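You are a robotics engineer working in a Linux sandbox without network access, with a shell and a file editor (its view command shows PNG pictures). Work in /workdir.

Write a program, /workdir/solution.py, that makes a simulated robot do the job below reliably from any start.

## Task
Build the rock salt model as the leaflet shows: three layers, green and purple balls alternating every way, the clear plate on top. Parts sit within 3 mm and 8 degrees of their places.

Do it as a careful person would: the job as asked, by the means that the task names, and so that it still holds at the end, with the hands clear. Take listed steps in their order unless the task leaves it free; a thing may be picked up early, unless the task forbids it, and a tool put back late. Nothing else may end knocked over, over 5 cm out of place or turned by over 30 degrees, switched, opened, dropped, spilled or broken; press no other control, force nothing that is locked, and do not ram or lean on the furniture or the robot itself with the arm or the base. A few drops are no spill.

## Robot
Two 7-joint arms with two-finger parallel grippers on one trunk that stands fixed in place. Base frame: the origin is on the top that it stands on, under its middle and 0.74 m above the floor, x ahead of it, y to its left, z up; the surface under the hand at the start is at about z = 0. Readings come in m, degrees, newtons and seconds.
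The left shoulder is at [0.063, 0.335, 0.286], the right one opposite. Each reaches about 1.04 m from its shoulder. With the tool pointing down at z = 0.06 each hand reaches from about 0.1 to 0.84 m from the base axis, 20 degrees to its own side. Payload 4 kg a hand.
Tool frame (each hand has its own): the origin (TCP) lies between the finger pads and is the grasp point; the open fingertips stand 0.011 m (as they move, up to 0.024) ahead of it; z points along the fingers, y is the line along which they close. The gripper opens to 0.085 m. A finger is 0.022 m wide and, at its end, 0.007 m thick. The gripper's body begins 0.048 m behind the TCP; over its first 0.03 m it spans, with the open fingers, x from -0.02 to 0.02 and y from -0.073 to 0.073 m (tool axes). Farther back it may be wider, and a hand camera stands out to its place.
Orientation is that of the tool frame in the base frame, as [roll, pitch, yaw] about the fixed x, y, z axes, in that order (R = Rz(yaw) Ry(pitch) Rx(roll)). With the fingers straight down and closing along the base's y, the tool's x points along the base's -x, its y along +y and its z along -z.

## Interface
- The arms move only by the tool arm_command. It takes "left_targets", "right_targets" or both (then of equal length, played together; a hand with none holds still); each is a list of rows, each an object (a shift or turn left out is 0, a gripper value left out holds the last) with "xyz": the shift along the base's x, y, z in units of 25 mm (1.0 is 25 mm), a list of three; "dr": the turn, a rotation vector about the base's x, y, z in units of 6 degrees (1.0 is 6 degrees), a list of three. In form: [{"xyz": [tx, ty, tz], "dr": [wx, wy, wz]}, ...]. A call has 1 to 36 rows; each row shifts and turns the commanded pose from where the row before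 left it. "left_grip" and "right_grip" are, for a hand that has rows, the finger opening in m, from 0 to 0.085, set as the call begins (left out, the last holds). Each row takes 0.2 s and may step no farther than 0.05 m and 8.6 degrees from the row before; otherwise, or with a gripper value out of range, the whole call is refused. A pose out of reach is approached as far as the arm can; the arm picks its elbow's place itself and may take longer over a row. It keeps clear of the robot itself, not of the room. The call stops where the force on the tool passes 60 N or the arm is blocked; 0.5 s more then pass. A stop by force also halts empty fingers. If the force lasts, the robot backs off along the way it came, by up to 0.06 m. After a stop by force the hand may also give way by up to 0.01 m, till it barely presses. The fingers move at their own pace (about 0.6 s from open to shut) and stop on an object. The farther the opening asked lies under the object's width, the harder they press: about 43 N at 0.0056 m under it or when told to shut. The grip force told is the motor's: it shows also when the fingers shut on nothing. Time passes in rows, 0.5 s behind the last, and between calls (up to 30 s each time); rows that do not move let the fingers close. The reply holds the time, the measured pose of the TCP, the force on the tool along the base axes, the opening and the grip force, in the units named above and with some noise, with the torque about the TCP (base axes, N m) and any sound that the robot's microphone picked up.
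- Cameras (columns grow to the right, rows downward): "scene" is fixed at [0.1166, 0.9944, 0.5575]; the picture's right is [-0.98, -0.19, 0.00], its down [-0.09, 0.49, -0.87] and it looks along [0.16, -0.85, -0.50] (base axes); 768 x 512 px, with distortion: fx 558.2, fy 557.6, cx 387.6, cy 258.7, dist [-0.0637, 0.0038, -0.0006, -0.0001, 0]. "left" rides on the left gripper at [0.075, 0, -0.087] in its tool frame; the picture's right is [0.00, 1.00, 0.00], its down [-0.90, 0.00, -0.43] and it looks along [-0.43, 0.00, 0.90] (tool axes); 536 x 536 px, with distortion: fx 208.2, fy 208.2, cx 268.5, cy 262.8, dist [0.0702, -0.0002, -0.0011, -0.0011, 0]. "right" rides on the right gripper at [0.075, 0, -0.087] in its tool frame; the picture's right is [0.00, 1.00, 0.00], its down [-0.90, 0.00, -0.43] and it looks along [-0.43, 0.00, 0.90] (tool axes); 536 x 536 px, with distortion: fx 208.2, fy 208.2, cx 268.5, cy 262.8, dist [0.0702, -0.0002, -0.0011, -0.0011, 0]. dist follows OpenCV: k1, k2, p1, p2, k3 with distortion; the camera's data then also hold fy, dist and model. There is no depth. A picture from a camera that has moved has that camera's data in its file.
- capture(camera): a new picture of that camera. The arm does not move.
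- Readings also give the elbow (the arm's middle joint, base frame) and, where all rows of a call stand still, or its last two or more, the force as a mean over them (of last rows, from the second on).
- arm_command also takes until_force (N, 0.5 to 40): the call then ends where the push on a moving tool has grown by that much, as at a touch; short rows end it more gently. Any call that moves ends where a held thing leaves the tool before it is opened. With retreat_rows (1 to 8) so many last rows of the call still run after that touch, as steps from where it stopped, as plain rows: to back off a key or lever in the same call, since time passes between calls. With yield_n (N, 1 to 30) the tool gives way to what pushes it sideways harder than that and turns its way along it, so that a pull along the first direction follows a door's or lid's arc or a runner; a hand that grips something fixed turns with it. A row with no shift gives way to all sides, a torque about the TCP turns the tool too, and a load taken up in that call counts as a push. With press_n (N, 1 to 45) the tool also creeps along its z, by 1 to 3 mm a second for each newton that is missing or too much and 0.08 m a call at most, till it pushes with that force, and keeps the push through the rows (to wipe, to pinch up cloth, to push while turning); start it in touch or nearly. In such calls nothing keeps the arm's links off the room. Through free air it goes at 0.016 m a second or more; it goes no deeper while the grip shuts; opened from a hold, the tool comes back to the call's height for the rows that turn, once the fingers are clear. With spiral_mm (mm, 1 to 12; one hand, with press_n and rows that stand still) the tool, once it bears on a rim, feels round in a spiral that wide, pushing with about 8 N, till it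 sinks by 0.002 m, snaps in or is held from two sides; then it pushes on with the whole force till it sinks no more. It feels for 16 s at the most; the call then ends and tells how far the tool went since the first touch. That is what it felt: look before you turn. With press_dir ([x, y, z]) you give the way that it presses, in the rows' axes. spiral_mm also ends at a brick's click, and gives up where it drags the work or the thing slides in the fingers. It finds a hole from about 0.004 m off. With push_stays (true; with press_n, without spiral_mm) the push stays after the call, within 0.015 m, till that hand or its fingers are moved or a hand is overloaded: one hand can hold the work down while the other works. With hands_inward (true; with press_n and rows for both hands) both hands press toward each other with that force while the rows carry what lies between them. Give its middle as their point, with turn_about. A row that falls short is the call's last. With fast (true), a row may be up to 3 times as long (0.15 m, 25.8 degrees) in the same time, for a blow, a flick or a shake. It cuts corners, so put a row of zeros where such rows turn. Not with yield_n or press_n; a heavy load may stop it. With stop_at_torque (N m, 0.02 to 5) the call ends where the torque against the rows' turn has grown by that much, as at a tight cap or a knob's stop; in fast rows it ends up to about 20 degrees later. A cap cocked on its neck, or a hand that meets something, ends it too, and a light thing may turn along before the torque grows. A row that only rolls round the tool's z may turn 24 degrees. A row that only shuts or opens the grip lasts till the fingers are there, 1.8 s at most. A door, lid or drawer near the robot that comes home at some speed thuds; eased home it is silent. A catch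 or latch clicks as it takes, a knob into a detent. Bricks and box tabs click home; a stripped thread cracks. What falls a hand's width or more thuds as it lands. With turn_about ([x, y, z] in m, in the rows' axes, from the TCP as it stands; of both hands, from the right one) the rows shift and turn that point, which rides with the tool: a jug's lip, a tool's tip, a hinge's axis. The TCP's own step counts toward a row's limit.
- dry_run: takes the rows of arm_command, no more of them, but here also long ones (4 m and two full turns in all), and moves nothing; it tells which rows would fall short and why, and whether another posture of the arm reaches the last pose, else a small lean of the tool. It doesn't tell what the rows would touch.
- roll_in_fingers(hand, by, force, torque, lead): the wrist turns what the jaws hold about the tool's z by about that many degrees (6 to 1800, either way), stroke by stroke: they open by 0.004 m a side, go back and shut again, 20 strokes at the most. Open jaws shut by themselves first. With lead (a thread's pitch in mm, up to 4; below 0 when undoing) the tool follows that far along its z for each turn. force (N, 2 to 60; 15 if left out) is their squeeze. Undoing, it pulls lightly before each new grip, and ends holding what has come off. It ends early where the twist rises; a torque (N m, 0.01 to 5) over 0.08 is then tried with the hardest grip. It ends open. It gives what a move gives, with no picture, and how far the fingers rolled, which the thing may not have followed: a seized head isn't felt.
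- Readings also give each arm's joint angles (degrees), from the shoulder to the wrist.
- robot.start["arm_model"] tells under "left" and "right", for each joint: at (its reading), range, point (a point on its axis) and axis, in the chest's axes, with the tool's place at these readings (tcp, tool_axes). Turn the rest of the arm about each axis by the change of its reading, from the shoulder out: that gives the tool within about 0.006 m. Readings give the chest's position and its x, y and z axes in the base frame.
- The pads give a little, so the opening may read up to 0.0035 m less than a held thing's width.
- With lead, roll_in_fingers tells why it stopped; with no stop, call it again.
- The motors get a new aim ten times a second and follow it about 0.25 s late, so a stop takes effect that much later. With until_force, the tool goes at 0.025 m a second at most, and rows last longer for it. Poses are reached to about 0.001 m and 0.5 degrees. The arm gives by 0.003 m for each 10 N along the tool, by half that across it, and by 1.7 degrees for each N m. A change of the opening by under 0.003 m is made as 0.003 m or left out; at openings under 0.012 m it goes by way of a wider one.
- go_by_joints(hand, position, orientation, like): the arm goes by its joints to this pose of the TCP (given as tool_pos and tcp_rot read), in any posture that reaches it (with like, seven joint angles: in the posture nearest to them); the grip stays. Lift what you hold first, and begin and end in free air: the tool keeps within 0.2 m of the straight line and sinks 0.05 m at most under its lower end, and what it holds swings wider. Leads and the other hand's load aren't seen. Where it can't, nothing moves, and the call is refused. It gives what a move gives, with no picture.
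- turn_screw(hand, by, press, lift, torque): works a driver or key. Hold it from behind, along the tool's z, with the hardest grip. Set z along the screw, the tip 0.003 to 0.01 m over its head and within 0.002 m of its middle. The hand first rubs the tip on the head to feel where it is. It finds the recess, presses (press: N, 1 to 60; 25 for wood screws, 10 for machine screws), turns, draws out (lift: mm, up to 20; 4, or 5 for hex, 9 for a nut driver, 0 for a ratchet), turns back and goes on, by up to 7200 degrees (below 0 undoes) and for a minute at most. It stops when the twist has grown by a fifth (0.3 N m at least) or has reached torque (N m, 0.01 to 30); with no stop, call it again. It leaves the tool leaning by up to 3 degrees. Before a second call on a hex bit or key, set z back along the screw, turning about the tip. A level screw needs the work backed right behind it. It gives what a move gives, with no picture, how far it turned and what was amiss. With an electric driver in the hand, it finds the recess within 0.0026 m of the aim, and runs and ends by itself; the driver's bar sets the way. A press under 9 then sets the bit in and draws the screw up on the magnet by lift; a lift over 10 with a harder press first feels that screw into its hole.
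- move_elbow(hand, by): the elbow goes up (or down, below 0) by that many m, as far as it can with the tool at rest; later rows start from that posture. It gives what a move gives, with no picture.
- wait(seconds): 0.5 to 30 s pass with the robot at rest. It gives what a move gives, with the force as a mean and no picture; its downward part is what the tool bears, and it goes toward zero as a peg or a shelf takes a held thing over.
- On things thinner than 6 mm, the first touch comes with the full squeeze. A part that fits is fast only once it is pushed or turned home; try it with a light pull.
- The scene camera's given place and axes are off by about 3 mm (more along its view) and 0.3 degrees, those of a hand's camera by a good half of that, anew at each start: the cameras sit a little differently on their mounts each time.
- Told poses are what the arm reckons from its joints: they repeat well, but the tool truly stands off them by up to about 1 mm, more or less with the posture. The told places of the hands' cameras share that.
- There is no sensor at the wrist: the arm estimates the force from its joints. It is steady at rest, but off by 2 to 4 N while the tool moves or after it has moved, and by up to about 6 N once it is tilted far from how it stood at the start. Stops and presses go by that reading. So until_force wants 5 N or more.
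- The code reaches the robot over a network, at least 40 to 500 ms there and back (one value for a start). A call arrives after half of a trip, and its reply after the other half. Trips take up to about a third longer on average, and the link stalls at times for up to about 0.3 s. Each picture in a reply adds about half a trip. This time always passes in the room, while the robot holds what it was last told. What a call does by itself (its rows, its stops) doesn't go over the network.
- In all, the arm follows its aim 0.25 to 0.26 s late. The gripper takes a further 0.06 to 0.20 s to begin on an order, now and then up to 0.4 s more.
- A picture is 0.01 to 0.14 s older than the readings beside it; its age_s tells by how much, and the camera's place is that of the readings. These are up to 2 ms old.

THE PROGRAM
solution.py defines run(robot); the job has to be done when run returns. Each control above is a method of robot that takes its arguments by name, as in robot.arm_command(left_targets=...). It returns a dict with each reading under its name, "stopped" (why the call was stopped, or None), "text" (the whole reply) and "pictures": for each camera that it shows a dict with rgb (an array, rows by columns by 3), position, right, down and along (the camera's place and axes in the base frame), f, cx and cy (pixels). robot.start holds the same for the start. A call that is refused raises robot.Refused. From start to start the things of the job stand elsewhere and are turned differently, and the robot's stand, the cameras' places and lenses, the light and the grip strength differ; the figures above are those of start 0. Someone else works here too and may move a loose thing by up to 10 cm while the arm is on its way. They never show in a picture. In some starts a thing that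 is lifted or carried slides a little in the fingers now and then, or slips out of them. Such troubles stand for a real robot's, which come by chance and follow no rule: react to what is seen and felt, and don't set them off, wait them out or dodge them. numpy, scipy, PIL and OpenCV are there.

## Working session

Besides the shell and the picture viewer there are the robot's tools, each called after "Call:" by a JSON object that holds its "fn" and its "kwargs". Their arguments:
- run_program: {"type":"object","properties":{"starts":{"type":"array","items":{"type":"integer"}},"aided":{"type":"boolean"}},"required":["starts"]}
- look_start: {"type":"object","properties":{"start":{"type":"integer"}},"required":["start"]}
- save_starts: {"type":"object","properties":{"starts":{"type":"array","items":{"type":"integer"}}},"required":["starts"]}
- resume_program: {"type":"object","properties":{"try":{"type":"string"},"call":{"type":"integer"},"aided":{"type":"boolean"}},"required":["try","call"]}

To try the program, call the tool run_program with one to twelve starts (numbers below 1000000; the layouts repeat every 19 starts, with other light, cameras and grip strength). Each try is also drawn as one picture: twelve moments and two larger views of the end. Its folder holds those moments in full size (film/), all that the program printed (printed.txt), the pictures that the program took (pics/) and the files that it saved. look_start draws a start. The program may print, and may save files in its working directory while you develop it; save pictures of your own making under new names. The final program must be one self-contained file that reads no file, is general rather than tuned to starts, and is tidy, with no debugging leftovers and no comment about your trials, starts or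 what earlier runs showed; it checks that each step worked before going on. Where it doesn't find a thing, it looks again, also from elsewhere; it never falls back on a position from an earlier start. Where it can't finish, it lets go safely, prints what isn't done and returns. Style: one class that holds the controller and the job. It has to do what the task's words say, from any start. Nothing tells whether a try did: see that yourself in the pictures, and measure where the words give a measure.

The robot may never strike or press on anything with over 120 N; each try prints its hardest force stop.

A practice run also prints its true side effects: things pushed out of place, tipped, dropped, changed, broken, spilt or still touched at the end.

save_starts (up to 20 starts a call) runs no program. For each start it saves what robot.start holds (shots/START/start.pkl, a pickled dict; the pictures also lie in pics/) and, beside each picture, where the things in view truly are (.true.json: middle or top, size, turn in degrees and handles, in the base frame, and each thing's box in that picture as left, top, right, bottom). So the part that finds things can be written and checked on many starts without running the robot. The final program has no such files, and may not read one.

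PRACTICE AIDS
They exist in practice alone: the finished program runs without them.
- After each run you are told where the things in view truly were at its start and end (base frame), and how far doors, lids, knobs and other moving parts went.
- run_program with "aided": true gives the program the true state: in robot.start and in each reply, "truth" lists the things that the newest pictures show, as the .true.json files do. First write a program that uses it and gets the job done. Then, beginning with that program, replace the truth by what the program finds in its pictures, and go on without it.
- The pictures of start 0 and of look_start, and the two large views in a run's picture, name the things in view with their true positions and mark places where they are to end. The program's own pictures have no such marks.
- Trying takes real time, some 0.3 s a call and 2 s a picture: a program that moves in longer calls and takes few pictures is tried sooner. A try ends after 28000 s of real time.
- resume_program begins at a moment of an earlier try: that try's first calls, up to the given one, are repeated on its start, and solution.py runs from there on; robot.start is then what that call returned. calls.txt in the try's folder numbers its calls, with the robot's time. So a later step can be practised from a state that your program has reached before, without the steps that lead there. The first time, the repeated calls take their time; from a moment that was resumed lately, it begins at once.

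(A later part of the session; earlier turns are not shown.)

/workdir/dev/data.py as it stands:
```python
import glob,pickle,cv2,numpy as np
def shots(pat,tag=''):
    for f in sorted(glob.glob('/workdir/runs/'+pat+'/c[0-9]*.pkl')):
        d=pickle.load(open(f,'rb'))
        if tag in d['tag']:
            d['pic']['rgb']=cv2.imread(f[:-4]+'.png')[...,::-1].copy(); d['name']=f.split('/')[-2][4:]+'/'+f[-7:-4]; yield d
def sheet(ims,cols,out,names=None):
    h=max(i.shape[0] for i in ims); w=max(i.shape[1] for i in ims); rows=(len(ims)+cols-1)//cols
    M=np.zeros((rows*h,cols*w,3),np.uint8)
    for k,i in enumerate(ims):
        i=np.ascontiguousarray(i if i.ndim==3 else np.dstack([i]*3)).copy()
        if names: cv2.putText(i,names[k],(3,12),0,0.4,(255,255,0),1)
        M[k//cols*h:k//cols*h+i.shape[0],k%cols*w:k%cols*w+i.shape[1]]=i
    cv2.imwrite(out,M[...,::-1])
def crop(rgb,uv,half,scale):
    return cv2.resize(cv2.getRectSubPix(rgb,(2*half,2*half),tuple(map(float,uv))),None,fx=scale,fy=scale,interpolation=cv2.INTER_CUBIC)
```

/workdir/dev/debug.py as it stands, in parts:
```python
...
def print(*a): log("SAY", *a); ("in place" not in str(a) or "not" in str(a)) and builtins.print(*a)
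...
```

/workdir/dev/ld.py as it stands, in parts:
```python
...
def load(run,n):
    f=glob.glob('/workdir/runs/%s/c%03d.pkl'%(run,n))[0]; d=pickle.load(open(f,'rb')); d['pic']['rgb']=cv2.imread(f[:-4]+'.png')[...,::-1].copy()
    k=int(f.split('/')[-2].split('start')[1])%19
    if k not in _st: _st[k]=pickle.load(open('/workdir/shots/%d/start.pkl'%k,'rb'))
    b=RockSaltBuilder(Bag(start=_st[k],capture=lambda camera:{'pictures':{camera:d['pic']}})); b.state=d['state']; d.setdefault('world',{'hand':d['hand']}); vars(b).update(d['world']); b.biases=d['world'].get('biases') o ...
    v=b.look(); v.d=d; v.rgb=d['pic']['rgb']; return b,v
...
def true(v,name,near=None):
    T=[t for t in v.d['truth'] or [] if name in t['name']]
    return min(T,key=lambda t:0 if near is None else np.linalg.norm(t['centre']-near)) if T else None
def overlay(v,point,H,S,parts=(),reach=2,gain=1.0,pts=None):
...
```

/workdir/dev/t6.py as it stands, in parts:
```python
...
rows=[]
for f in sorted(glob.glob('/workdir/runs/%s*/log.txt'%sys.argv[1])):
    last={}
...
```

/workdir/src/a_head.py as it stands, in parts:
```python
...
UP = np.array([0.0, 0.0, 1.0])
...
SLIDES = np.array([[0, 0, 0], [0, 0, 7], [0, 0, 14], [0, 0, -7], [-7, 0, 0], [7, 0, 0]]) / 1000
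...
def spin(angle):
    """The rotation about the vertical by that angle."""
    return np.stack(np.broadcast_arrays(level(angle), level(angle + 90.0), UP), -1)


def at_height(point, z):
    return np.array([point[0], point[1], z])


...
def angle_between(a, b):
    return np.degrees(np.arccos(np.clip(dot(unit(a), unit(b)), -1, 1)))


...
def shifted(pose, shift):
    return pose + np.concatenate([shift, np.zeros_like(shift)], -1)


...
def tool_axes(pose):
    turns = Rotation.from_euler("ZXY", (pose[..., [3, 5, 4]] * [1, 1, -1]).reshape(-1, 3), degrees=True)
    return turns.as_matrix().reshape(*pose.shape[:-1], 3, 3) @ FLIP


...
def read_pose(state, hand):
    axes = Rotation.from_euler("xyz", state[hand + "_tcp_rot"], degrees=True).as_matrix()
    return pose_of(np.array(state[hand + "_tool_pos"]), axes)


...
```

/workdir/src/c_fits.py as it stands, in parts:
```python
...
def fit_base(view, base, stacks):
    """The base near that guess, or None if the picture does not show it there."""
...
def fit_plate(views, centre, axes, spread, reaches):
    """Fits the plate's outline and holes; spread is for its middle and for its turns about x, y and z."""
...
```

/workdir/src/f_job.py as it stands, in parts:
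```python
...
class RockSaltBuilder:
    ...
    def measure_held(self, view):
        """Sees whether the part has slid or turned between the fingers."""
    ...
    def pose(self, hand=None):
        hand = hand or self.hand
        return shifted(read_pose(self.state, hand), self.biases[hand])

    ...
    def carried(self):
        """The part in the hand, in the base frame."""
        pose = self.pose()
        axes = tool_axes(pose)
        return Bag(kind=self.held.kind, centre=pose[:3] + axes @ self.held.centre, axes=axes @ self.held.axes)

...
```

```bash
cd /workdir && cat src/c_fits.py
```

```text
# ---------------------------------------------------------------- the things, measured closely

def leaflet_face(leaflet):
    """Points all over the leaflet's face."""
    slope = np.linspace([-0.006, 0.0, 0.0], [LEAFLET_DEPTH - 0.006, 0.0, LEAFLET_TOP], 24)
    width = np.linspace(-1, 1, 36)[:, None, None] * [0.0, LEAFLET_HALF + 0.008, 0.0]
    return leaflet.centre + (slope + width).reshape(-1, 3) @ spin(leaflet.yaw).T


def fit_board(view, board):
    def contours(x):
        return [(view, *slab_rim(view, at_height(x, 0.0), spin(x[2]), BOARD_HALF, BOARD_TOP), "wood", 0.06)]

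    fit = settle(contours, [*board.centre[:2], board.yaw], [0.008, 0.008, 4], (7, 3))
    return Bag(centre=at_height(fit.x, 0.0), yaw=fit.x[2]) if fit.count >= 45 else None


def stack_capsules(base, stacks):
    return [(seat(base, rod, 0), seat(base, rod, count - 1), 0.019) for rod, count in enumerate(stacks) if count]


def coloured_rims(view, base, stacks):
    """The rims of the base's dots and of the balls on its rods, as (points, outward directions, colour)."""
    rims = []
    for rod, foot in enumerate(rod_feet(base)):
        rims.append((*disc_rim(view, foot + BASE_TOP * UP, UP, DOT_RADIUS, 24), colour_at(rod, 0)))
        for layer in range(stacks[rod]):
            colour = colour_at(rod, layer)
            rims.append((*outline(view, seat(base, rod, layer), RADIUS[colour], 24), colour))
    return rims


def base_contours(view, guess, stacks):
    """A function of (x, y, yaw) that lists the contours of the model which are in sight near that guess."""
    drawn, shown = draw_model(view, guess, stacks), []
    for points, outward, colour in coloured_rims(view, guess, stacks):
        margin = 2 * outward * np.linalg.norm(points - view.origin, axis=1, keepdims=True) / view.lens[0, 0]
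        patch = np.float32(drawn == 1 + COLOURS.index(colour))
        inner, outer = (sample(patch, project(view, points + side * margin)) for side in (-1, 1))
        shown.append((inner > 0.9) & (outer < 0.1))

    def contours(x):
        base = Bag(centre=at_height(x, 0.0), yaw=x[2])
        parts = [(view, points[keep], outward[keep], colour, 0.15)
                 for (points, outward, colour), keep in zip(coloured_rims(view, base, stacks), shown) if keep.any()]
        return parts + [(view, *slab_rim(view, base.centre, spin(base.yaw), BASE_HALF, BASE_TOP, 14), "dark", 0.2)]
    return contours


def fit_base(view, base, stacks):
    """The base near that guess, or None if the picture does not show it there."""
    for reaches in ((7, 4), (3, 2)):
        fit = settle(base_contours(view, base, stacks), [*base.centre[:2], base.yaw], [0.004, 0.004, 3], reaches)
        base = Bag(centre=at_height(fit.x, 0.0), yaw=fit.x[2])
    if fit.count < 25 or fit.share < 0.4 or fit.sigma[:2].max() > 0.0008:
        return None
    drawn = draw_model(view, base, stacks)
    shown = [likeness(view, drawn, cv2.erode(np.uint8(drawn == label), np.ones((3, 3))) > 0) for label in (1, 2)]
    return base if min(shown) > 0.3 and max(shown) > 0.55 else None


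def fit_mount(views, base, stacks):
    """Fits the camera's place on the hand, together with the base that all these views show."""
    models = [base_contours(view, base, stacks) for view in views]

    def contours(x):
        for view in views:
            mounted(view, x[3:])
        return [part for model in models for part in model(x)]

    return settle(contours, [*base.centre[:2], base.yaw, 0, 0, 0, 0, 0, 0],
                  [0.01, 0.01, 5, 0.002, 0.002, 0.003, 0.004, 0.004, 0.004], (7, 4, 2))


def draw_model(view, base, stacks):
    """The colours that the camera should see on the base: 1 for green, 2 for purple."""
    canvas = np.zeros(view.clear.shape, np.uint8)
    feet = list(enumerate(rod_feet(base)))
    for rod, foot in feet:
        paint_post(view, canvas, foot, BASE_TOP, BASE_TOP, DOT_RADIUS, 1 + rod % 2)
    for layer in range(LAYERS):
        z = BASE_TOP + PITCH * (layer + 0.5)
        for rod, foot in feet:
            if layer < stacks[rod]:
                radius = RADIUS[colour_at(rod, layer)]
                paint_post(view, canvas, foot, z - SLEEVE_HALF, z, SLEEVE_RADIUS, 0)
                paint(view, canvas, outline(view, at_height(foot, z), radius)[0], 1 + (rod + layer) % 2)
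                paint_post(view, canvas, foot, z + 0.9 * radius, z + SLEEVE_HALF, SLEEVE_RADIUS, 0)
        for rod, foot in feet:
            if layer >= stacks[rod]:
                paint_post(view, canvas, foot, z - SLEEVE_HALF, z + SLEEVE_HALF, ROD_RADIUS, 0)
    for rod, foot in feet:
        paint_post(view, canvas, foot, PLATE_SEAT, ROD_TOP, ROD_RADIUS, 0)
    return canvas


def likeness(view, drawn, where):
    """The share of those pixels that have the colour drawn; a half if next to none is in sight."""
    where = where & (view.clear > 0.99)
    seen = np.where(view.tint["green"] > 0.2, 1, 2 * (view.tint["purple"] > 0.2))
    return (np.sum(seen[where] == drawn[where]) + 2) / (where.sum() + 4)


def shows_more(view, base, stacks, rod):
    """By how much the picture favours one more ball on that rod; from -1 to 1."""
    drawn = [draw_model(view, base, stacks + extra * (np.arange(4) == rod)) for extra in (0, 1)]
    return likeness(view, drawn[1], drawn[0] != drawn[1]) - likeness(view, drawn[0], drawn[0] != drawn[1])


def fit_sphere(views, colour, centre, spread, reaches, axis=None):
    """Fits a ball's centre; blur makes the ball seem a little smaller, and by how much is fitted too."""
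    bare = [... if axis is None else beside_sleeve(view, colour, centre, axis) for view in views]

    def contours(x):
        parts = []
        for view, keep in zip(views, bare):
            radius = RADIUS[colour] + x[3] * np.linalg.norm(centre - view.origin) / view.lens[0, 0]
            points, outward = outline(view, x[:3], radius, RIM_POINTS)
            parts.append((view, points[keep], outward[keep], colour, 0.2))
        return parts

    fit = settle(contours, [*centre, -0.35], [*spread, 0.2], reaches)
    fit.centre = fit.x[:3]
    return fit


def beside_sleeve(view, colour, centre, axis):
    """Which points of a ball's outline are not hidden by the nearer end of its sleeve."""
    points = outline(view, centre, RADIUS[colour], RIM_POINTS)[0]
    spine = centre + np.sign(dot(axis, view.origin - centre)) * axis * np.linspace(0, SLEEVE_HALF, 8)[:, None]
    gaps = np.linalg.norm(np.cross(unit(points - view.origin)[:, None], spine - view.origin), axis=-1)
    return gaps.min(1) > 1.15 * SLEEVE_RADIUS


def sleeve_score(view, colour, centre, axes):
    """How well the picture shows a ball's sleeve along each of these axes."""
    radius, eye = RADIUS[colour], view.origin - centre
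    sight = unit(eye)
    axes = axes * np.sign(dot(axes, sight) + 1e-9)[:, None]
    facing = dot(axes, sight)
    side = unit(np.cross(axes, sight))
    front = np.cross(side, axes)
    neck = np.sqrt(radius ** 2 - SLEEVE_RADIUS ** 2)
    points, tangents, weights = [], [], []
    for end in (1, -1):
        for edge in (1, -1):
            for height in neck + (SLEEVE_HALF - neck) * np.arange(0.125, 1, 0.25):
                points.append(axes * end * height + side * edge * SLEEVE_RADIUS)
                tangents.append(axes)
                weights.append(np.sqrt(1 - facing ** 2) * (SLEEVE_HALF - neck) / 4)
    for height, size, shown in ((SLEEVE_HALF, SLEEVE_RADIUS, 0), (SLEEVE_HALF, BORE_RADIUS, 0), (neck, SLEEVE_RADIUS, 1),
                                (-SLEEVE_HALF, SLEEVE_RADIUS, 1), (-neck, SLEEVE_RADIUS, 1)):
        for a in np.radians(np.arange(7.5, 360, 15) if shown == 0 else np.arange(-82.5, 90, 15)):
            points.append(axes * height + (front * np.cos(a) + side * np.sin(a)) * size)
            tangents.append(side * np.cos(a) - front * np.sin(a))
            weights.append(np.hypot(np.cos(a), np.sin(a) * facing) * size * np.radians(15) * (1 if shown else np.clip(facing * 3, 0.5, 1)))
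    points, tangents, weights = np.array(points), np.array(tangents), np.array(weights)
    towards = unit(eye - points)
    hidden = (dot(points, towards) < 0) & (np.linalg.norm(np.cross(points, towards), axis=-1) < radius * 1.03)
    pixels = project(view, centre + points)
    normals = unit(project(view, centre + points + 1e-4 * tangents) - pixels)[..., ::-1] * [1, -1]
    before, after = sample(view.image, pixels - normals), sample(view.image, pixels + normals)
    contrast = np.linalg.norm(after - before, axis=-1) / (np.linalg.norm(after + before, axis=-1) + 30)
    edges = np.sum((np.tanh(contrast / 0.1) - 0.3) * weights * ~hidden * sample(view.clear, pixels), 0)

    ticks = np.linspace(-radius, radius, 21)
    grid = np.stack(np.meshgrid(ticks, ticks), -1).reshape(-1, 2)
    grid = grid[np.linalg.norm(grid, axis=1) < 0.92 * radius]
    skin = grid @ np.array(across(sight)) + np.sqrt(radius ** 2 - np.sum(grid ** 2, 1))[:, None] * sight
    pixels = project(view, centre + skin)
    tint = sample(view.tint[colour], pixels)
    grey = np.clip(1 - 2 * tint / max(np.percentile(tint, 70), 0.2), -1, 1) * sample(view.clear, pixels)
    covered = np.zeros((len(axes), len(skin)), bool)
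    for height in np.linspace(neck, SLEEVE_HALF, 5):
        towards = unit(eye - skin)
        reach = (height - axes @ skin.T) / np.maximum(axes @ towards.T, 1e-3)
        hit = skin + towards * reach[..., None] - axes[:, None] * height
        covered |= (reach > -0.002) & (np.linalg.norm(hit, axis=-1) < SLEEVE_RADIUS)
    return edges + covered @ grey * (ticks[1] - ticks[0]) ** 2 / 0.003


def fit_axis(view, colour, centre, expected):
    """The direction of a ball's sleeve: the expected one, unless the picture clearly shows another."""
    best, steps = expected, np.arange(300)[:, None]
    for within in np.radians([90.0, 18.0, 3.6]):
        tilt = np.arccos(1 - (1 - np.cos(within)) * steps / steps[-1])
        first, second = across(best)
        axes = best * np.cos(tilt) + np.sin(tilt) * (first * np.cos(2.4 * steps) + second * np.sin(2.4 * steps))
        best = axes[sleeve_score(view, colour, centre, axes).argmax()]
    before, after = sleeve_score(view, colour, centre, np.array([expected, best]))
    return best if after > before + 0.009 else expected


def fit_plate(views, centre, axes, spread, reaches):
    """Fits the plate's outline and holes; spread is for its middle and for its turns about x, y and z."""
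    def turned(x):
        return Rotation.from_rotvec(x[3:], degrees=True).as_matrix() @ axes

    def contours(x):
        parts, now = [], turned(x)
        for view in views:
            parts.append((view, *slab_rim(view, x[:3], now, PLATE_HALF, PLATE_THICK), "pale", 0.08))
            for hole in rod_feet(Bag(centre=UP * PLATE_THICK / 2, yaw=0.0)) @ now.T + x[:3]:
                points, outward = disc_rim(view, hole, now[:, 2], HOLE_RADIUS, 10)
                parts.append((view, points, -outward, "pale", 0.06))
        return parts

    fit = settle(contours, [*centre, 0, 0, 0], spread, reaches)
    fit.centre, fit.axes = fit.x[:3], turned(fit.x)
    return fit


def shows_knob(view, centre, axes):
    """Whether a dark knob stands out against the plate that has this middle."""
    knob = centre + axes[:, 2] * KNOB_MIDDLE + ring(axes[:, 2], 12) * 0.7 * RADIUS["plate"]
    sheet = centre + ring(axes[:, 2], 24) * 0.8 * PLATE_HALF
    dark, around = (sample(view.tint["dark"], project(view, points)) for points in (knob, sheet))
    return np.percentile(dark, 60) - np.percentile(around, 35) > 0.3


def fit_held(view, part):
    """The part between the fingers as the picture shows it, or None; view and part are in the tool frame."""
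    if part.kind != "plate":
        view.tint = {**view.tint, part.kind: view.tint[part.kind] + 0.25 * np.maximum(view.tint["dark"], 0)}
    best, lead = None, 1.0
    for slide in SLIDES:
        if part.kind == "plate":
            fit = fit_plate([view], part.centre + slide, part.axes, [0.002, 0.001, 0.003, 3, 3, 3], (9, 4, 2))
        else:
            fit = fit_sphere([view], part.kind, part.centre + slide, [0.002, 0.001, 0.003], (7, 4, 2), part.axes[:, 2])
        if fit.share > 0.5 and fit.count >= 10 and (not best or fit.count > lead * best.count):
            best, lead = fit, 1.0 if slide.any() else 1.3
    return best
```

```bash
cd /workdir && for f in runs/0*/log.txt; do grep -H -B2 'not held' $f | grep -v SAY | cut -c1-210 | sed 's/runs\///; s/\/log.txt//'; done | grep -v '^--' | tail -40
```

```text
007_start2-  #2826 t3822 l c 13 [0.4497 0.1506 0.0436 60.0 0.3000 0.6000] err [ 0.9 -0.7 11.4] [ 0.  -0.  -0.2] F [-1.3, -0.8, 2.6] w 0.0241 J [ 34  37  12 109 -12  36 -73] de 0.03 FAIL stopped in 
007_start2-  #2827 t3823 l c 10 [0.4497 0.1506 0.0356 60.0 0.3000 0.6000] err [ 0.8 -0.8 20.8] [ 0.  -0.1  0. ] F [-2.6, 0.4, 0.8] w 0.022 J [ 34  37  13 108 -12  36 -74] de 0.04 FAIL stopped in ro
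007_start2-plan_put_down {yaw=60.000 rest=0 pose=[0.2410 0.1213 0.0330 60.0 -0.0000 0.3000]}
007_start2-  #3018 t4110 r m 3 [0.2410 0.1213 0.2300 60.0 -0.0000 0.3000] err [-0.4 -0.2  0.6] [ 0.2  0.1 -0. ] F [0.7, -1.0, 2.0] w 0.0252 J [ 58  29 -16  84   8  68 -14] de 0.04 
007_start2-plan_install {kind=green rod=3 turn=315 pose=[0.4661 0.0209 0.1240 56.2 0.4000 0.2000]}
007_start2-  #3474 t4756 l m 8 [0.4661 0.0209 0.2152 56.2 0.4000 0.2000] err [-65.  -56.3   3.8] [ 1.3 -0.4  0.3] F [-2.8, -0.5, 0.5] w 0.0255 J [ 70  34  39  83 -22  71 -86] de 0.12 FAIL stopped i
007_start2-plan_install {kind=green rod=3 turn=315 pose=[0.4643 0.0197 0.1240 55.9 -0.1000 -0.2000]}
007_start2-  #5798 t7850 r m 9 [0.4643 0.0197 0.2152 55.9 -0.1000 -0.2000] err [-15.8   7.5   1.3] [0.2 0.  0.2] F [0.5, -2.4, 0.3] w 0.0217 J [ 35  35 -13  76   8  70   8] de 0.03 FAIL stopped in 
008_start2-plan_install {kind=purple rod=3 turn=315 pose=[0.4657 0.0218 0.1240 55.7 -0.1000 -0.1000]}
008_start2-  #61 t149 l m 26 [0.4657 0.0218 0.2148 55.7 -0.1000 -0.1000] err [-1.   0.2 -0.4] [-0.2  0.   0.1] F [-1.4, 1.0, -0.1] w 0.0136 J [ 50  32  21  82 -12  68 -83] de 0.04 FAIL stopped in r
008_start25-plan_install {kind=green rod=0 turn=45 pose=[0.2399 0.1679 0.1240 176.4 0.1000 0.1000]}
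008_start25-  #39 t112 r m 34 [0.2399 0.1679 0.2153 176.4 0.1000 0.1000] err [ 2.5 -1.9  0.8] [-3.9 -0.4 -0.1] F [-0.7, 0.7, -0.5] w 0.0252 J [ 77  34  13  77  -7  70 108] de 0.02 FAIL stopped in r
008_start31-plan_install {kind=purple rod=1 turn=120 pose=[0.4253 0.0168 0.1420 -173.5 -10.0 0.0985]}
008_start31-  #269 t466 l m 27 [0.4253 0.0168 0.2140 -173.5 -10.0 0.0985] err [-79.2 234.4   9.9] [122.   -0.5  -0.2] F [0.9, 0.2, 2.3] w 0.0143 J [ 16  11  -6 112   7  66  27] de 0.12 FAIL stopped
012_start49-  #207 t387 l m 3 [0.3508 -0.2586 0.0546 -149.9 0.0000 0.3000] err [-0.3  0.4  0.6] [0. 0. 0.] F [0.0, -0.5, -0.1] w 0.0308 J [ 53  64 -30  52  29  69  72] de 0.08 
012_start49-  #208 t388 l m 5 [0.3505 -0.2582 0.2300 -149.9 0.0000 0.3000] err [  0.6   0.1 -61.7] [-0.5  0.  -0.1] F [0.5, 0.2, 0.8] w 0.0256 J [ 54  58 -33  43  28  84  75] de 0.07 FAIL stopped i
012_start49-plan_install {kind=plate rod=None turn=0 pose=[0.3350 0.1653 0.1880 147.7 -0.2997 0.4001]}
012_start49-  #353 t660 r m 8 [0.3350 0.1653 0.2167 147.7 -0.2997 0.4001] err [-76.2 -52.6   4.4] [-4.5 -0.   0.1] F [-0.7, -1.1, -1.4] w 0.0104 J [77 29 17 86 -8 67 85] de 0.09 FAIL stopped in row
012_start53-plan_install {kind=purple rod=3 turn=315 pose=[0.3495 0.1486 0.1433 50.9 0.2000 0.3000]}
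012_start53-  #273 t535 l m 10 [0.3495 0.1486 0.2153 50.9 0.2000 0.3000] err [11.5 45.9  2. ] [-10.1   0.3   0.4] F [0.9, -0.3, 0.8] w 0.0144 J [ 46  10  25 115  -4  57 -60] de 0.01 FAIL stopped in
012_start55-hold {kind=purple centre=[-0.0005 -0.0000 0.0123] ax=[ 0.  0. -1.]}
012_start55-  #145 t284 l m 2 [0.2455 -0.1749 0.0543 -29.9 0.0000 -0.2000] err [-0.3  1.   0.3] [0. 0. 0.] F [0.7, 1.4, -3.3] w 0.0148 J [ 67  47  -5  86   5  48 -43] de 0.02 FAIL stopped in row 2 
```

```bash
cd /workdir && grep -n -B14 -A3 '^MISS' runs/012_start49/log.txt | cut -c1-200 | head -70
```

```text
595-measure True {kind=plate centre=[0.2136 0.0843 0.0000] ax=[ 0. -0.  1.]} true-est [-0.6 -0.3 14. ] tilt 0
596-  #387 t745 r m 1 [0.2136 0.0843 0.0355 -30.0 0.0000 0.0000] err [-0.1  0.6  0.4] [-0.3 -0.2 -0.3] F [-0.6, 0.4, -0.7] w 0.0296 J [ 74  40   7 107  -8  34 -92] de 0.02 
597-  #388 t747 r m 1 [0.2135 0.0849 0.0359 -30.3 -0.2000 -0.3000] err [ 0.   0.  -0.1] [0. 0. 0.] F [-0.2, 0.3, -1.0] w 0.02 J [ 74  40   7 107  -8  34 -92] de 0.02 
598-hold {kind=plate centre=[0.0005 0.0000 0.0358] ax=[-0.    0.01 -1.  ]}
599-  #389 t748 r m 3 [0.2135 0.0849 0.0558 -30.3 -0.2000 -0.3000] err [-0.2 -0.8 -0.4] [0. 0. 0.] F [0.1, -0.1, -1.7] w 0.02 J [ 74  38   7 106  -8  37 -93] de 0.02 
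600-  #390 t750 r m 5 [0.2133 0.0841 0.2300 -30.3 -0.2000 -0.3000] err [0.1 0.  1.2] [0. 0. 0.] F [0.6, 0.4, -1.5] w 0.02 J [ 76  22  10  94  -4  65 -96] de 0.01 
601-plan_install {kind=plate rod=None turn=90 pose=[0.3332 0.1650 0.1881 73.9 -0.1998 -0.3000]}
602-  #391 t755 r m 19 [0.3332 0.1650 0.2168 73.9 -0.1998 -0.3000] err [ 0.1  1.  -0.9] [-0. -0.  0.] F [-0.5, 0.8, -1.3] w 0.02 J [ 56  40 -10  67   7  74   8] de 0.03 
603-  #392 pic 121
604-held {kind=plate centre=[-0.0008 0.0009 0.0380] ax=[-0.   -0.01 -1.  ]} sh 0.56 n 48 true-est [-2.1  3.2 16.1] tilt 0
605-base True {centre=[0.3342 0.1655 0.0000] yaw=92.449}
606-  #393 t757 r m 1 [0.3339 0.1664 0.2190 73.9 -0.0875 0.5830] err [ 0.6 -0.6  0.2] [-0.  -0.2  0.2] F [-0.2, 0.3, -1.3] w 0.02 J [ 55  40 -11  66   6  75   9] de 0.03 
607-  #394 t759 r c 8 [0.3339 0.1664 0.1903 73.9 -0.0875 0.5830] err [-0.2  0.8 11.7] [-0.   0.2 -0.1] F [-0.2, -0.4, -0.5] w 0.02 J [ 56  40 -11  68   7  72   8] de 0.03 FAIL stopped in row 7 (right 
608-  #395 t760 r m 2 [0.3337 0.1672 0.2192 73.9 0.1000 0.5000] err [-0.8 -0.6  0. ] [-0.  -0.1  0. ] F [0.1, -0.9, -1.6] w 0.02 J [ 56  39 -11  67   7  74   8] de 0.03 
609:MISS [0. 0. 0.]
610-  #396 t761 r m 1 [0.3339 0.1664 0.2190 73.9 -0.0875 0.5830] err [ 0.4  0.4 -0. ] [-0.   0.2 -0.1] F [0.1, -0.3, -1.4] w 0.02 J [ 55  40 -11  66   7  75   8] de 0.03 
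611-  #397 pic 122
612-held {kind=plate centre=[-0.0014 0.0012 0.0389] ax=[ 0.02 -0.02 -1.  ]} sh 0.66 n 57 true-est [-1.8  3.7 17. ] tilt 1
613-base True {centre=[0.3341 0.1653 0.0000] yaw=92.288}
614-  #398 t763 r m 1 [0.3338 0.1660 0.2200 73.9 1.2 1.0] err [-0.4 -0.3 -0.3] [ 0.1  0.1 -0. ] F [-0.2, -0.2, -2.1] w 0.02 J [ 55  39 -11  68   6  73   9] de 0.03 
615-  #399 t765 r c 8 [0.3338 0.1660 0.1913 73.9 1.2 1.0] err [ 0.5  0.2 10.9] [ 0.1  0.1 -0. ] F [0.5, -0.6, 0.1] w 0.02 J [ 54  40 -11  70   6  70   9] de 0.03 FAIL stopped in row 8 (right hand): th
616-  #400 t766 r m 2 [0.3343 0.1662 0.2197 73.9 1.3 0.9997] err [-1.1 -0.4 -0.2] [-0.  -0.2  0.1] F [0.6, -0.2, -1.3] w 0.02 J [ 55  39 -11  68   6  73   9] de 0.03 
617:MISS [0. 0. 0.]
618-  #401 t768 r m 1 [0.3338 0.1660 0.2200 73.9 1.2 1.0] err [ 0.6  0.2 -0.2] [ 0.  -0.1  0.1] F [0.1, 0.5, -1.1] w 0.02 J [ 55  39 -11  68   6  73   9] de 0.03 
619-  #402 pic 123
620-held {kind=plate centre=[-0.0018 0.0012 0.0387] ax=[ 0.05 -0.02 -1.  ]} sh 0.71 n 60 true-est [-1.5  4.  16.9] tilt 1
621-base True {centre=[0.3343 0.1653 0.0000] yaw=92.520}
622-  #403 t769 r m 1 [0.3345 0.1682 0.2197 74.4 2.9 0.9082] err [-0.2 -0.8  0.1] [0.2 0.  0.2] F [-0.6, 0.0, -1.9] w 0.02 J [ 54  38 -12  70   6  70  10] de 0.03 
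623-  #404 t772 r c 8 [0.3345 0.1682 0.1910 74.4 2.9 0.9082] err [ 0.3  0.6 10.6] [-0.3  0.1 -0.2] F [0.1, 0.6, -0.6] w 0.02 J [ 54  39 -11  72   6  68   9] de 0.03 FAIL stopped in row 8 (right hand):
624-  #405 t773 r m 2 [0.3348 0.1688 0.2198 74.0 3.0 0.6990] err [-0.6 -0.3  0.2] [ 0.1 -0.1  0. ] F [-0.1, 1.0, -2.2] w 0.02 J [ 54  38 -12  70   6  70   9] de 0.03 
625:MISS [0.0008 0.0029 0.    ]
626-  #406 t774 r m 1 [0.3337 0.1653 0.2197 74.4 2.9 0.9082] err [ 0.3  0.1 -0. ] [-0.2  0.1 -0.2] F [-0.8, 0.9, -1.6] w 0.02 J [ 54  37 -12  71   6  70   9] de 0.03 
627-  #407 pic 124
628-held {kind=plate centre=[-0.0018 0.0011 0.0398] ax=[ 0.1   0.02 -1.  ]} sh 0.84 n 73 true-est [-1.6  3.5 18.2] tilt 0
```

```bash
cd /workdir && sed -n '628,660p' runs/012_start49/log.txt | cut -c1-260; grep -n 'held {kind=plate' runs/012_start*/log.txt | cut -c6-170; grep -h -A0 ' c 8 \| c 7 ' runs/012_start49/log.txt | tail -5 | cut -c150-400
```

```text
held {kind=plate centre=[-0.0018 0.0011 0.0398] ax=[ 0.1   0.02 -1.  ]} sh 0.84 n 73 true-est [-1.6  3.5 18.2] tilt 0
base True {centre=[0.3341 0.1657 0.0000] yaw=92.294}
  #408 t776 r m 1 [0.3309 0.1614 0.2208 74.1 5.5 -1.2] err [ 0.1 -0.2  0.1] [ 0.  -0.3  0.4] F [-0.2, -0.4, -1.4] w 0.02 J [ 54  35 -11  75   7  65   8] de 0.03 
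  #409 t778 r c 8 [0.3309 0.1614 0.1921 74.1 5.5 -1.2] err [ 0.7 -0.6 -0.6] [-0.   0.1  0. ] F [0.6, -0.4, -1.0] w 0.02 J [ 54  36 -11  79   8  60   7] de 0.03 
  #410 pic 125
thread [-0.0008 -0.0029  0.    ]
  #411 t780 r m 1 [0.3316 0.1608 0.1915 74.1 5.6 -1.2] err [0.  0.1 0.2] [0. 0. 0.] F [0.4, -0.3, -0.8] w 0.0296 J [ 54  36 -11  79   8  60   7] de 0.03 
  #412 t781 r m 3 [0.3316 0.1609 0.2217 74.1 5.6 -1.2] err [-0.3  0.3  0.7] [-0.   0.1  0. ] F [-0.8, 0.7, -0.4] w 0.0296 J [ 54  34 -12  76   7  65   8] de 0.03 
  #413 t782 r m 1 [0.3316 0.1609 0.2300 74.1 5.6 -1.2] err [-0.8 -0.3 -0.7] [0. 0. 0.] F [0.2, 0.3, -1.8] w 0.0296 J [ 54  34 -12  75   7  66   8] de 0.03 
  #414 t784 r m 2 [0.3453 0.2090 0.2300 74.1 5.6 -1.2] err [ 0.6  0.3 -0.1] [-0.  -0.1 -0.2] F [-0.3, 0.7, -1.0] w 0.0853 J [ 57  41 -11  62   8  72   7] de 0.03 
  #415 pic 126
SAY plate: in place
  #416 t789 r m 23 [0.3900 -0.5600 0.3400 -35.0 0.0000 0.0000] err [-0.4  0.8  0.8] [ 0.2  0.  -0.1] F [-0.6, 0.5, -0.8] w 0.0853 J [-5 14 38 87 -8 82 10] de 0.04 
SAY The model is built.
END calls 416 pics 126 cpu 60
012_start40/log.txt:464:held {kind=plate centre=[-0.0000 0.0000 0.0361] ax=[ 0.  0. -1.]} sh 0.75 n 70 true-est [ 0.4 -0.6 13.7] tilt 0
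012_start41/log.txt:547:held {kind=plate centre=[0.0050 -0.0000 0.0352] ax=[-0.16  0.   -0.99]} sh 0.69 n 72 true-est [ 0.9 -3.  14.6] tilt 1
012_start45/log.txt:560:held {kind=plate centre=[-0.0014 0.0004 0.0363] ax=[-0.01 -0.   -1.  ]} sh 0.69 n 72 true-est [-0.9  0.3 14.7] tilt 0
012_start48/log.txt:557:held {kind=plate centre=[0.0041 -0.0001 0.0358] ax=[-0.18  0.   -0.98]} sh 0.57 n 62 true-est [-0.4  0.2 13.8] tilt 0
012_start49/log.txt:604:held {kind=plate centre=[-0.0008 0.0009 0.0380] ax=[-0.   -0.01 -1.  ]} sh 0.56 n 48 true-est [-2.1  3.2 16.1] tilt 0
012_start49/log.txt:612:held {kind=plate centre=[-0.0014 0.0012 0.0389] ax=[ 0.02 -0.02 -1.  ]} sh 0.66 n 57 true-est [-1.8  3.7 17. ] tilt 1
012_start49/log.txt:620:held {kind=plate centre=[-0.0018 0.0012 0.0387] ax=[ 0.05 -0.02 -1.  ]} sh 0.71 n 60 true-est [-1.5  4.  16.9] tilt 1
012_start49/log.txt:628:held {kind=plate centre=[-0.0018 0.0011 0.0398] ax=[ 0.1   0.02 -1.  ]} sh 0.84 n 73 true-est [-1.6  3.5 18.2] tilt 0
012_start50/log.txt:463:held {kind=plate centre=[0.0066 -0.0001 0.0340] ax=[-0.17  0.   -0.99]} sh 0.69 n 68 true-est [ 0.2 -0.2 12.9] tilt 0
012_start50/log.txt:467:held {kind=plate centre=[0.0071 -0.0001 0.0341] ax=[-0.17 -0.   -0.99]} sh 0.73 n 72 true-est [-0.8 -0.9 12.8] tilt 0
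012_start51/log.txt:502:held {kind=plate centre=[-0.0005 0.0002 0.0359] ax=[ 0.   -0.01 -1.  ]} sh 0.69 n 72 true-est [-1.   1.6 14. ] tilt 0
012_start52/log.txt:492:held {kind=plate centre=[0.0012 0.0005 0.0380] ax=[-0.02 -0.01 -1.  ]} sh 0.69 n 71 true-est [ 0.6 -0.9 13.2] tilt 0
012_start54/log.txt:471:held {kind=plate centre=[0.0092 0.0006 0.0350] ax=[-0.34  0.02 -0.94]} sh 0.62 n 65 true-est [ 3.3 -0.2 12.3] tilt 0
012_start54/log.txt:502:held {kind=plate centre=[0.0039 0.0011 0.0351] ax=[-0.18  0.01 -0.98]} sh 0.64 n 64 true-est [ 1.4  1.7 12.3] tilt 1
012_start55/log.txt:522:held {kind=plate centre=[0.0007 -0.0001 0.0351] ax=[ 0.01  0.   -1.  ]} sh 0.91 n 75 true-est [ 1.5 -0.6 13.2] tilt 0
012_start56/log.txt:494:held {kind=plate centre=[0.0048 0.0007 0.0348] ax=[-0.17 -0.   -0.99]} sh 0.62 n 68 true-est [-0.4 -0.6 13.6] tilt 0
 de 0.03 FAIL stopped in row 8 (right hand): the force on the tool changed by as much as was asked; the commanded pose now lies on the row's line, as far along as the tool got

 9] de 0.03 FAIL stopped in row 8 (right hand): the force on the tool changed by as much as was asked; the commanded pose now lies on the row's line, as far along as the tool got

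7] de 0.03 
```

```bash
cd /workdir && cat > dev/t2.py <<'E'
exec(open('/workdir/dev/ld.py').read())
ims=[]
for n in (120,121,124):
    b,v=load('012_start49',n)
    c=b.carried().centre if b.held else [p for p in b.loose if p.kind=='plate'][0].centre
    ims.append(overlay(v,c,110,3))
    print(n,[ (t['name'],np.round(t['centre'],4),t.get('turn'),t.get('tilt')) for t in v.d['truth'] if 'plate' in t['name'] or 'base' in t['name']])
cv2.imwrite('/tmp/a.png',np.hstack(ims)[...,::-1])
E
python dev/t2.py
```

```text
120 [('lattice base', array([0.33, 0.17, 0.08]), None, 0), ('top plate', array([0.21, 0.08, 0.01]), None, 0)]
121 [('lattice base', array([0.33, 0.17, 0.08]), None, 0), ('top plate', array([0.33, 0.17, 0.19]), None, 0)]
124 [('lattice base', array([0.33, 0.17, 0.08]), None, 0), ('top plate', array([0.33, 0.17, 0.2 ]), None, 0)]
```

View /tmp/a.png

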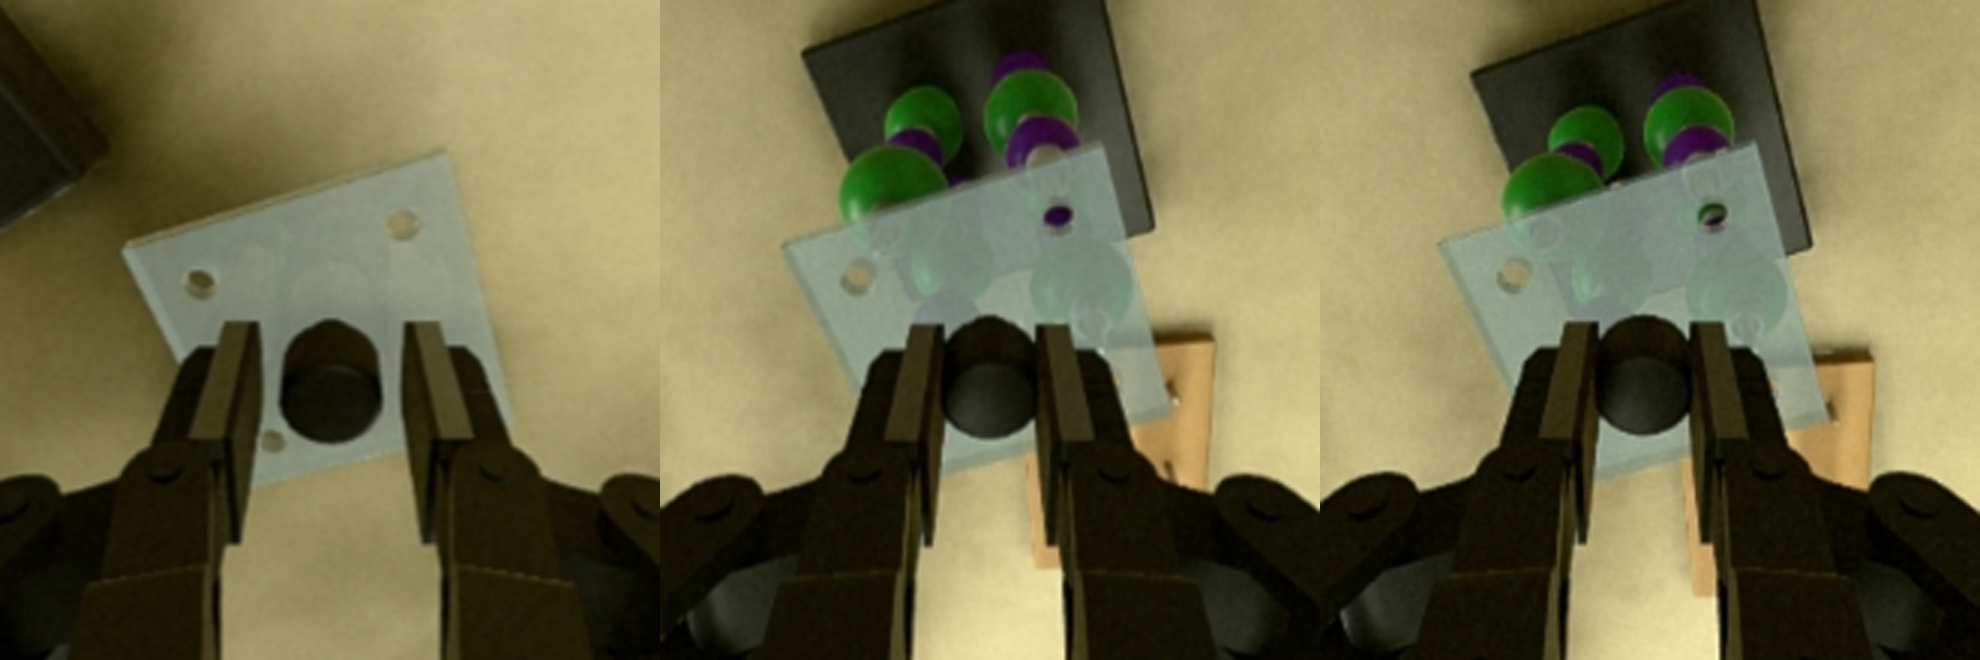

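```bash
cd /workdir && cat > dev/t7.py <<'E'
# true place of the held part in the tool frame against the estimate made at the grasp
exec(open('/workdir/dev/ld.py').read())
import sys
for pat in sys.argv[1:]:
  for f in sorted(glob.glob('/workdir/runs/%s/c[0-9]*.pkl'%pat)):
    d=pickle.load(open(f,'rb'))
    if d['tag'] not in('install','put_down') or not d['truth'] or not d['world']['held']: continue
    h=d['hand']; held=d['world']['held']; pose=shifted(read_pose(d['state'],h),d['world'].get('biases',{h:np.zeros(3)})[h]); R=tool_axes(pose)
    c=pose[:3]+R@held.centre
    T=[t for t in d['truth'] if held.kind in t['name']]
    if not T: continue
    t=min(T,key=lambda t:np.linalg.norm(t['centre']-c)); tc=np.array(t['centre'])-(0.0135*UP if held.kind=='plate' else 0)
    e=R.T@(tc-c)*1000
    if np.linalg.norm(e)>2.6 and np.linalg.norm(e)<40: print(f[14:],d['tag'],held.kind,'lean %.0f'%pose[4],e,t['tilt'])
E
python dev/t7.py '008*' '009*' '010*' '011*' '012*' | head -60
```

```text
008_start19/c022.pkl install purple lean 0 [ 3.47 -0.14  0.52] 0
008_start19/c073.pkl install purple lean 0 [ 2.77  0.46 -1.2 ] 0
008_start2/c074.pkl install green lean -0 [ 1.13 -1.7  -1.96] 1
008_start2/c102.pkl install green lean 0 [-0.08 -1.2  -3.2 ] 0
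008_start2/c116.pkl install green lean 1 [ 1.59 -1.22 -1.71] 0
008_start2/c133.pkl install green lean 0 [ 1.25 -1.24 -4.28] 0
008_start2/c144.pkl install green lean -0 [ 2.11 -1.06 -3.36] 0
008_start2/c157.pkl install green lean -0 [ 0.66 -1.1  -4.28] 0
008_start2/c165.pkl install green lean -0 [ 1.89 -1.61 -1.43] 0
008_start2/c166.pkl install green lean 0 [ 2.08 -1.34 -1.57] 0
008_start2/c177.pkl install green lean 0 [ 1.93 -1.19 -1.5 ] 1
008_start2/c188.pkl put_down green lean -1 [ 1.55 -1.38 -1.93] 0
008_start2/c196.pkl install green lean 0 [ 2.39 -1.48 -1.33] 1
008_start2/c198.pkl put_down green lean 0 [ 1.61 -0.95 -1.82] 0
008_start20/c096.pkl put_down plate lean -20 [ 2.89 -0.7  -1.15] 0
008_start25/c063.pkl install purple lean -0 [ 0.35 -0.48 -3.3 ] 0
008_start26/c107.pkl install plate lean -0 [2.01 0.3  6.29] 1
008_start29/c088.pkl put_down purple lean -36 [ 3.32 -0.25 -2.39] 0
008_start29/c128.pkl put_down green lean 64 [-1.24  0.5  -2.34] 180
008_start29/c134.pkl install green lean -9 [ 1.97 -1.11 -1.41] 178
008_start29/c135.pkl install green lean -9 [ 2.08 -1.31 -1.31] 178
008_start29/c136.pkl install green lean -9 [ 2.04 -1.32 -1.4 ] 178
008_start29/c137.pkl install green lean -9 [ 2.06 -1.32 -1.42] 178
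008_start29/c138.pkl install green lean -9 [ 1.77 -1.71 -1.28] 178
008_start29/c139.pkl install green lean -9 [ 2.07 -1.18 -1.71] 178
008_start29/c140.pkl install green lean -9 [ 2.12 -1.3  -1.69] 178
008_start29/c141.pkl install green lean -9 [ 2.16 -1.3  -1.83] 178
008_start29/c142.pkl install green lean -9 [ 2.22 -1.29 -1.91] 178
008_start31/c016.pkl install green lean 0 [ 2.58  0.56 -0.1 ] 1
012_start41/c028.pkl install purple lean -0 [ 0.94  0.24 -2.71] 0
012_start41/c034.pkl install purple lean -0 [ 0.08 -0.56 -3.1 ] 0
012_start41/c100.pkl install plate lean -10 [ 4.59  0.14 -1.22] 1
012_start49/c122.pkl install plate lean 0 [ 2.46 -2.43 -2.49] 1
012_start49/c123.pkl install plate lean 1 [ 3.01 -2.68 -3.58] 1
012_start49/c124.pkl install plate lean 3 [ 3.16 -2.7  -3.34] 0
012_start50/c089.pkl install plate lean -10 [ 3.3   0.19 -0.97] 0
012_start51/c016.pkl install purple lean -0 [ 2.54 -0.55 -0.11] 2
012_start54/c034.pkl install purple lean 0 [ 1.77  1.99 -0.4 ] 0
012_start54/c052.pkl install purple lean 0 [ 2.43 -2.62 -0.29] 1
012_start54/c053.pkl install purple lean 0 [ 1.9  -2.07 -0.38] 1
012_start54/c071.pkl install green lean 0 [-2.53  2.55 -1.13] 1
012_start54/c089.pkl put_down plate lean -20 [ 4.95 -1.79 -1.48] 0
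012_start55/c040.pkl install green lean 0 [ 0.95 -0.23 -4.  ] 0
012_start55/c091.pkl install purple lean 0 [ 0.58 -0.62 -2.99] 0
```

```bash
cd /workdir && cat > dev/t8.py <<'E'
# held-plate fit against truth, relative to the base fit
exec(open('/workdir/dev/ld.py').read())
import sys,os,copy
FR=[]
for pat in ('008*','009*','010*','011*','012*'):
  for f in sorted(glob.glob('/workdir/runs/%s/c[0-9]*.pkl'%pat)):
    d=pickle.load(open(f,'rb'))
    if d['tag'] in('install',) and d['truth'] and d['world']['held'] and d['world']['held'].kind=='plate': FR.append((f.split('/')[-2],int(f[-7:-4])))
DATA=[];first={}
for run,n in FR:
    b,v=load(run,n); t=true(v,'plate'); tb=true(v,'base')
    if not t or not tb: continue
    key=(run,)
    if key in first and n-first[key][0]<5: b.held=copy.deepcopy(first[key][1])
    else: first[key]=(n,copy.deepcopy(b.held))
    base=fit_base(v,b.base,b.stacks)
    if base is None: continue
    off=at_height(np.array(tb['centre'])-base.centre,0)
    DATA.append((run,n,b,v,np.array(t['centre'])-0.0135*UP-off,copy.deepcopy(b.held)))
def evaluate(verbose=False):
    E=[];E0=[]
    for run,n,b,v,tc,held in DATA:
        b.held=copy.deepcopy(held); R=spin(b.pose()[3]); e0=R.T@(tc-b.carried().centre)*1000
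        fit=b.measure_held(v); c=b.carried(); e=R.T@(tc-c.centre)*1000; E.append(e);E0.append(e0)
        if verbose: print(run,n,'lean %.0f'%b.pose()[4],'prior',e0,'fit',e,'tilt %.1f'%angle_between(c.axes[:,2],UP),fit and '%.2f %d'%(fit.share,fit.count))
    E=np.array(E);E0=np.array(E0)
    print('prior mean',E0.mean(0),'sd',E0.std(0),'| fit mean',E.mean(0),'sd',E.std(0),'max',np.linalg.norm(E[:,:2],axis=1).max().round(2))
if __name__=='__main__': evaluate(True)
E
python dev/t8.py
```

```text
008_start19 97 lean 0 prior [ 1.23 -0.41  0.  ] fit [ 1.27 -0.28 -0.36] tilt 0.6 0.88 75
008_start20 100 lean -0 prior [1.17 0.61 0.25] fit [ 0.65  0.52 -0.87] tilt 0.2 0.75 78
008_start23 90 lean 0 prior [ 0.63  1.23 -0.1 ] fit [ 0.84  1.15 -0.36] tilt 0.5 0.76 72
008_start24 103 lean 0 prior [ 0.17 -0.7   0.2 ] fit [ 0.95 -0.14  1.47] tilt 0.4 0.56 59
008_start25 103 lean -0 prior [ 1.1  -0.82  0.5 ] fit [ 0.83 -0.6   0.6 ] tilt 0.4 0.72 59
008_start26 107 lean -0 prior [ 2.48  0.28 -6.3 ] fit [ 1.31  0.42 -0.77] tilt 0.7 0.78 83
008_start26 108 lean 1 prior [ 1.88  0.76 -5.6 ] fit [ 0.71  0.7  -0.1 ] tilt 0.5 0.79 84
008_start27 105 lean -9 prior [0.9  0.59 1.01] fit [-0.76  0.61 -1.01] tilt 0.0 0.68 73
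008_start28 88 lean 0 prior [ 0.21  0.15 -0.1 ] fit [0.55 0.07 0.1 ] tilt 0.3 0.92 77
008_start30 91 lean 0 prior [-0.12  0.6   0.2 ] fit [ 0.77 -0.4   0.61] tilt 0.9 0.81 69
008_start30 92 lean 1 prior [-0.67  1.15  0.29] fit [-0.17  0.72  0.55] tilt 1.4 0.79 66
012_start40 88 lean 0 prior [0.55 0.6  0.3 ] fit [0.59 0.61 0.21] tilt 0.3 0.75 70
012_start41 100 lean -10 prior [ 3.16 -0.8   0.39] fit [ 1.57 -0.81  1.06] tilt 0.8 0.69 72
012_start45 101 lean -0 prior [-0.19  0.17  0.2 ] fit [0.89 0.56 1.23] tilt 0.5 0.69 72
012_start48 100 lean -10 prior [ 0.47 -0.86 -0.2 ] fit [ 0.59 -0.94  0.29] tilt 0.1 0.57 62
012_start49 121 lean -0 prior [0.97 0.71 0.4 ] fit [2.29 1.59 2.6 ] tilt 0.9 0.56 48
012_start49 122 lean 0 prior [0.83 0.26 0.3 ] fit [1.52 0.71 0.45] tilt 1.2 0.74 62
012_start49 123 lean 1 prior [0.73 0.03 0.48] fit [1.01 0.2  0.1 ] tilt 1.1 0.71 60
012_start49 124 lean 3 prior [0.73 0.38 0.52] fit [1.79 0.75 1.71] tilt 3.3 0.78 69
012_start50 89 lean -10 prior [ 3.43 -0.41  0.38] fit [-0.04 -0.46 -0.65] tilt 0.5 0.69 68
012_start50 90 lean -10 prior [3.01 0.06 0.19] fit [-1.03 -0.03 -1.48] tilt 1.6 0.64 63
012_start51 94 lean 0 prior [ 2.31 -0.27  0.3 ] fit [ 2.25 -0.11  0.46] tilt 0.5 0.69 72
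012_start52 92 lean 0 prior [ 1.79 -0.57  0.6 ] fit [ 0.51 -0.02 -0.32] tilt 1.1 0.69 71
012_start54 93 lean -10 prior [-0.33 -0.84 -0.82] fit [-0.24  0.27 -1.18] tilt 0.8 0.64 64
012_start55 103 lean 0 prior [0.85 1.39 0.4 ] fit [ 0.12  1.32 -0.28] tilt 0.4 0.91 75
012_start56 92 lean -10 prior [ 1.05 -0.17  0.3 ] fit [-0.24  0.5   0.11] tilt 0.2 0.62 68
prior mean [ 1.09  0.12 -0.23] sd [1.06 0.66 1.69] | fit mean [0.71 0.27 0.16] sd [0.81 0.62 0.92] max 2.79
```

```bash
cd /workdir && cat > dev/t2.py <<'E'
__name__='x'
exec(open('/workdir/dev/t8.py').read())
def make(spread,reaches=(9,4,2)):
    def fit_held(view, part):
        best, lead = None, 1.0
        for slide in SLIDES:
            fit = fit_plate([view], part.centre + slide, part.axes, spread, reaches)
            if fit.share > 0.5 and fit.count >= 10 and (not best or fit.count > lead * best.count):
                best, lead = fit, 1.0 if slide.any() else 1.3
        return best
    return fit_held
for spread in ([0.002,0.001,0.003,3,3,3],[0.002,0.001,0.003,1,1,3],[0.002,0.0005,0.003,0.3,0.6,2],[0.0015,0.0005,0.001,0.3,0.6,2],[0.001,0.0005,0.001,0.3,0.6,2],[0.001,0.0003,0.0005,0.3,0.6,2]):
    fit_held=make(spread); print(spread); evaluate()
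E
python dev/t2.py
```

```text
[0.002, 0.001, 0.003, 3, 3, 3]
prior mean [ 1.09  0.12 -0.23] sd [1.06 0.66 1.69] | fit mean [0.71 0.27 0.16] sd [0.81 0.62 0.92] max 2.79
[0.002, 0.001, 0.003, 1, 1, 3]
prior mean [ 1.09  0.12 -0.23] sd [1.06 0.66 1.69] | fit mean [0.71 0.24 0.1 ] sd [0.76 0.58 0.72] max 2.22
[0.002, 0.0005, 0.003, 0.3, 0.6, 2]
prior mean [ 1.09  0.12 -0.23] sd [1.06 0.66 1.69] | fit mean [0.7  0.23 0.11] sd [0.76 0.57 0.71] max 2.26
[0.0015, 0.0005, 0.001, 0.3, 0.6, 2]
prior mean [ 1.09  0.12 -0.23] sd [1.06 0.66 1.69] | fit mean [0.69 0.24 0.05] sd [0.72 0.57 0.77] max 2.23
[0.001, 0.0005, 0.001, 0.3, 0.6, 2]
prior mean [ 1.09  0.12 -0.23] sd [1.06 0.66 1.69] | fit mean [0.69 0.24 0.05] sd [0.71 0.57 0.75] max 2.25
[0.001, 0.0003, 0.0005, 0.3, 0.6, 2]
prior mean [ 1.09  0.12 -0.23] sd [1.06 0.66 1.69] | fit mean [0.77 0.21 0.25] sd [0.65 0.56 0.42] max 2.19
```

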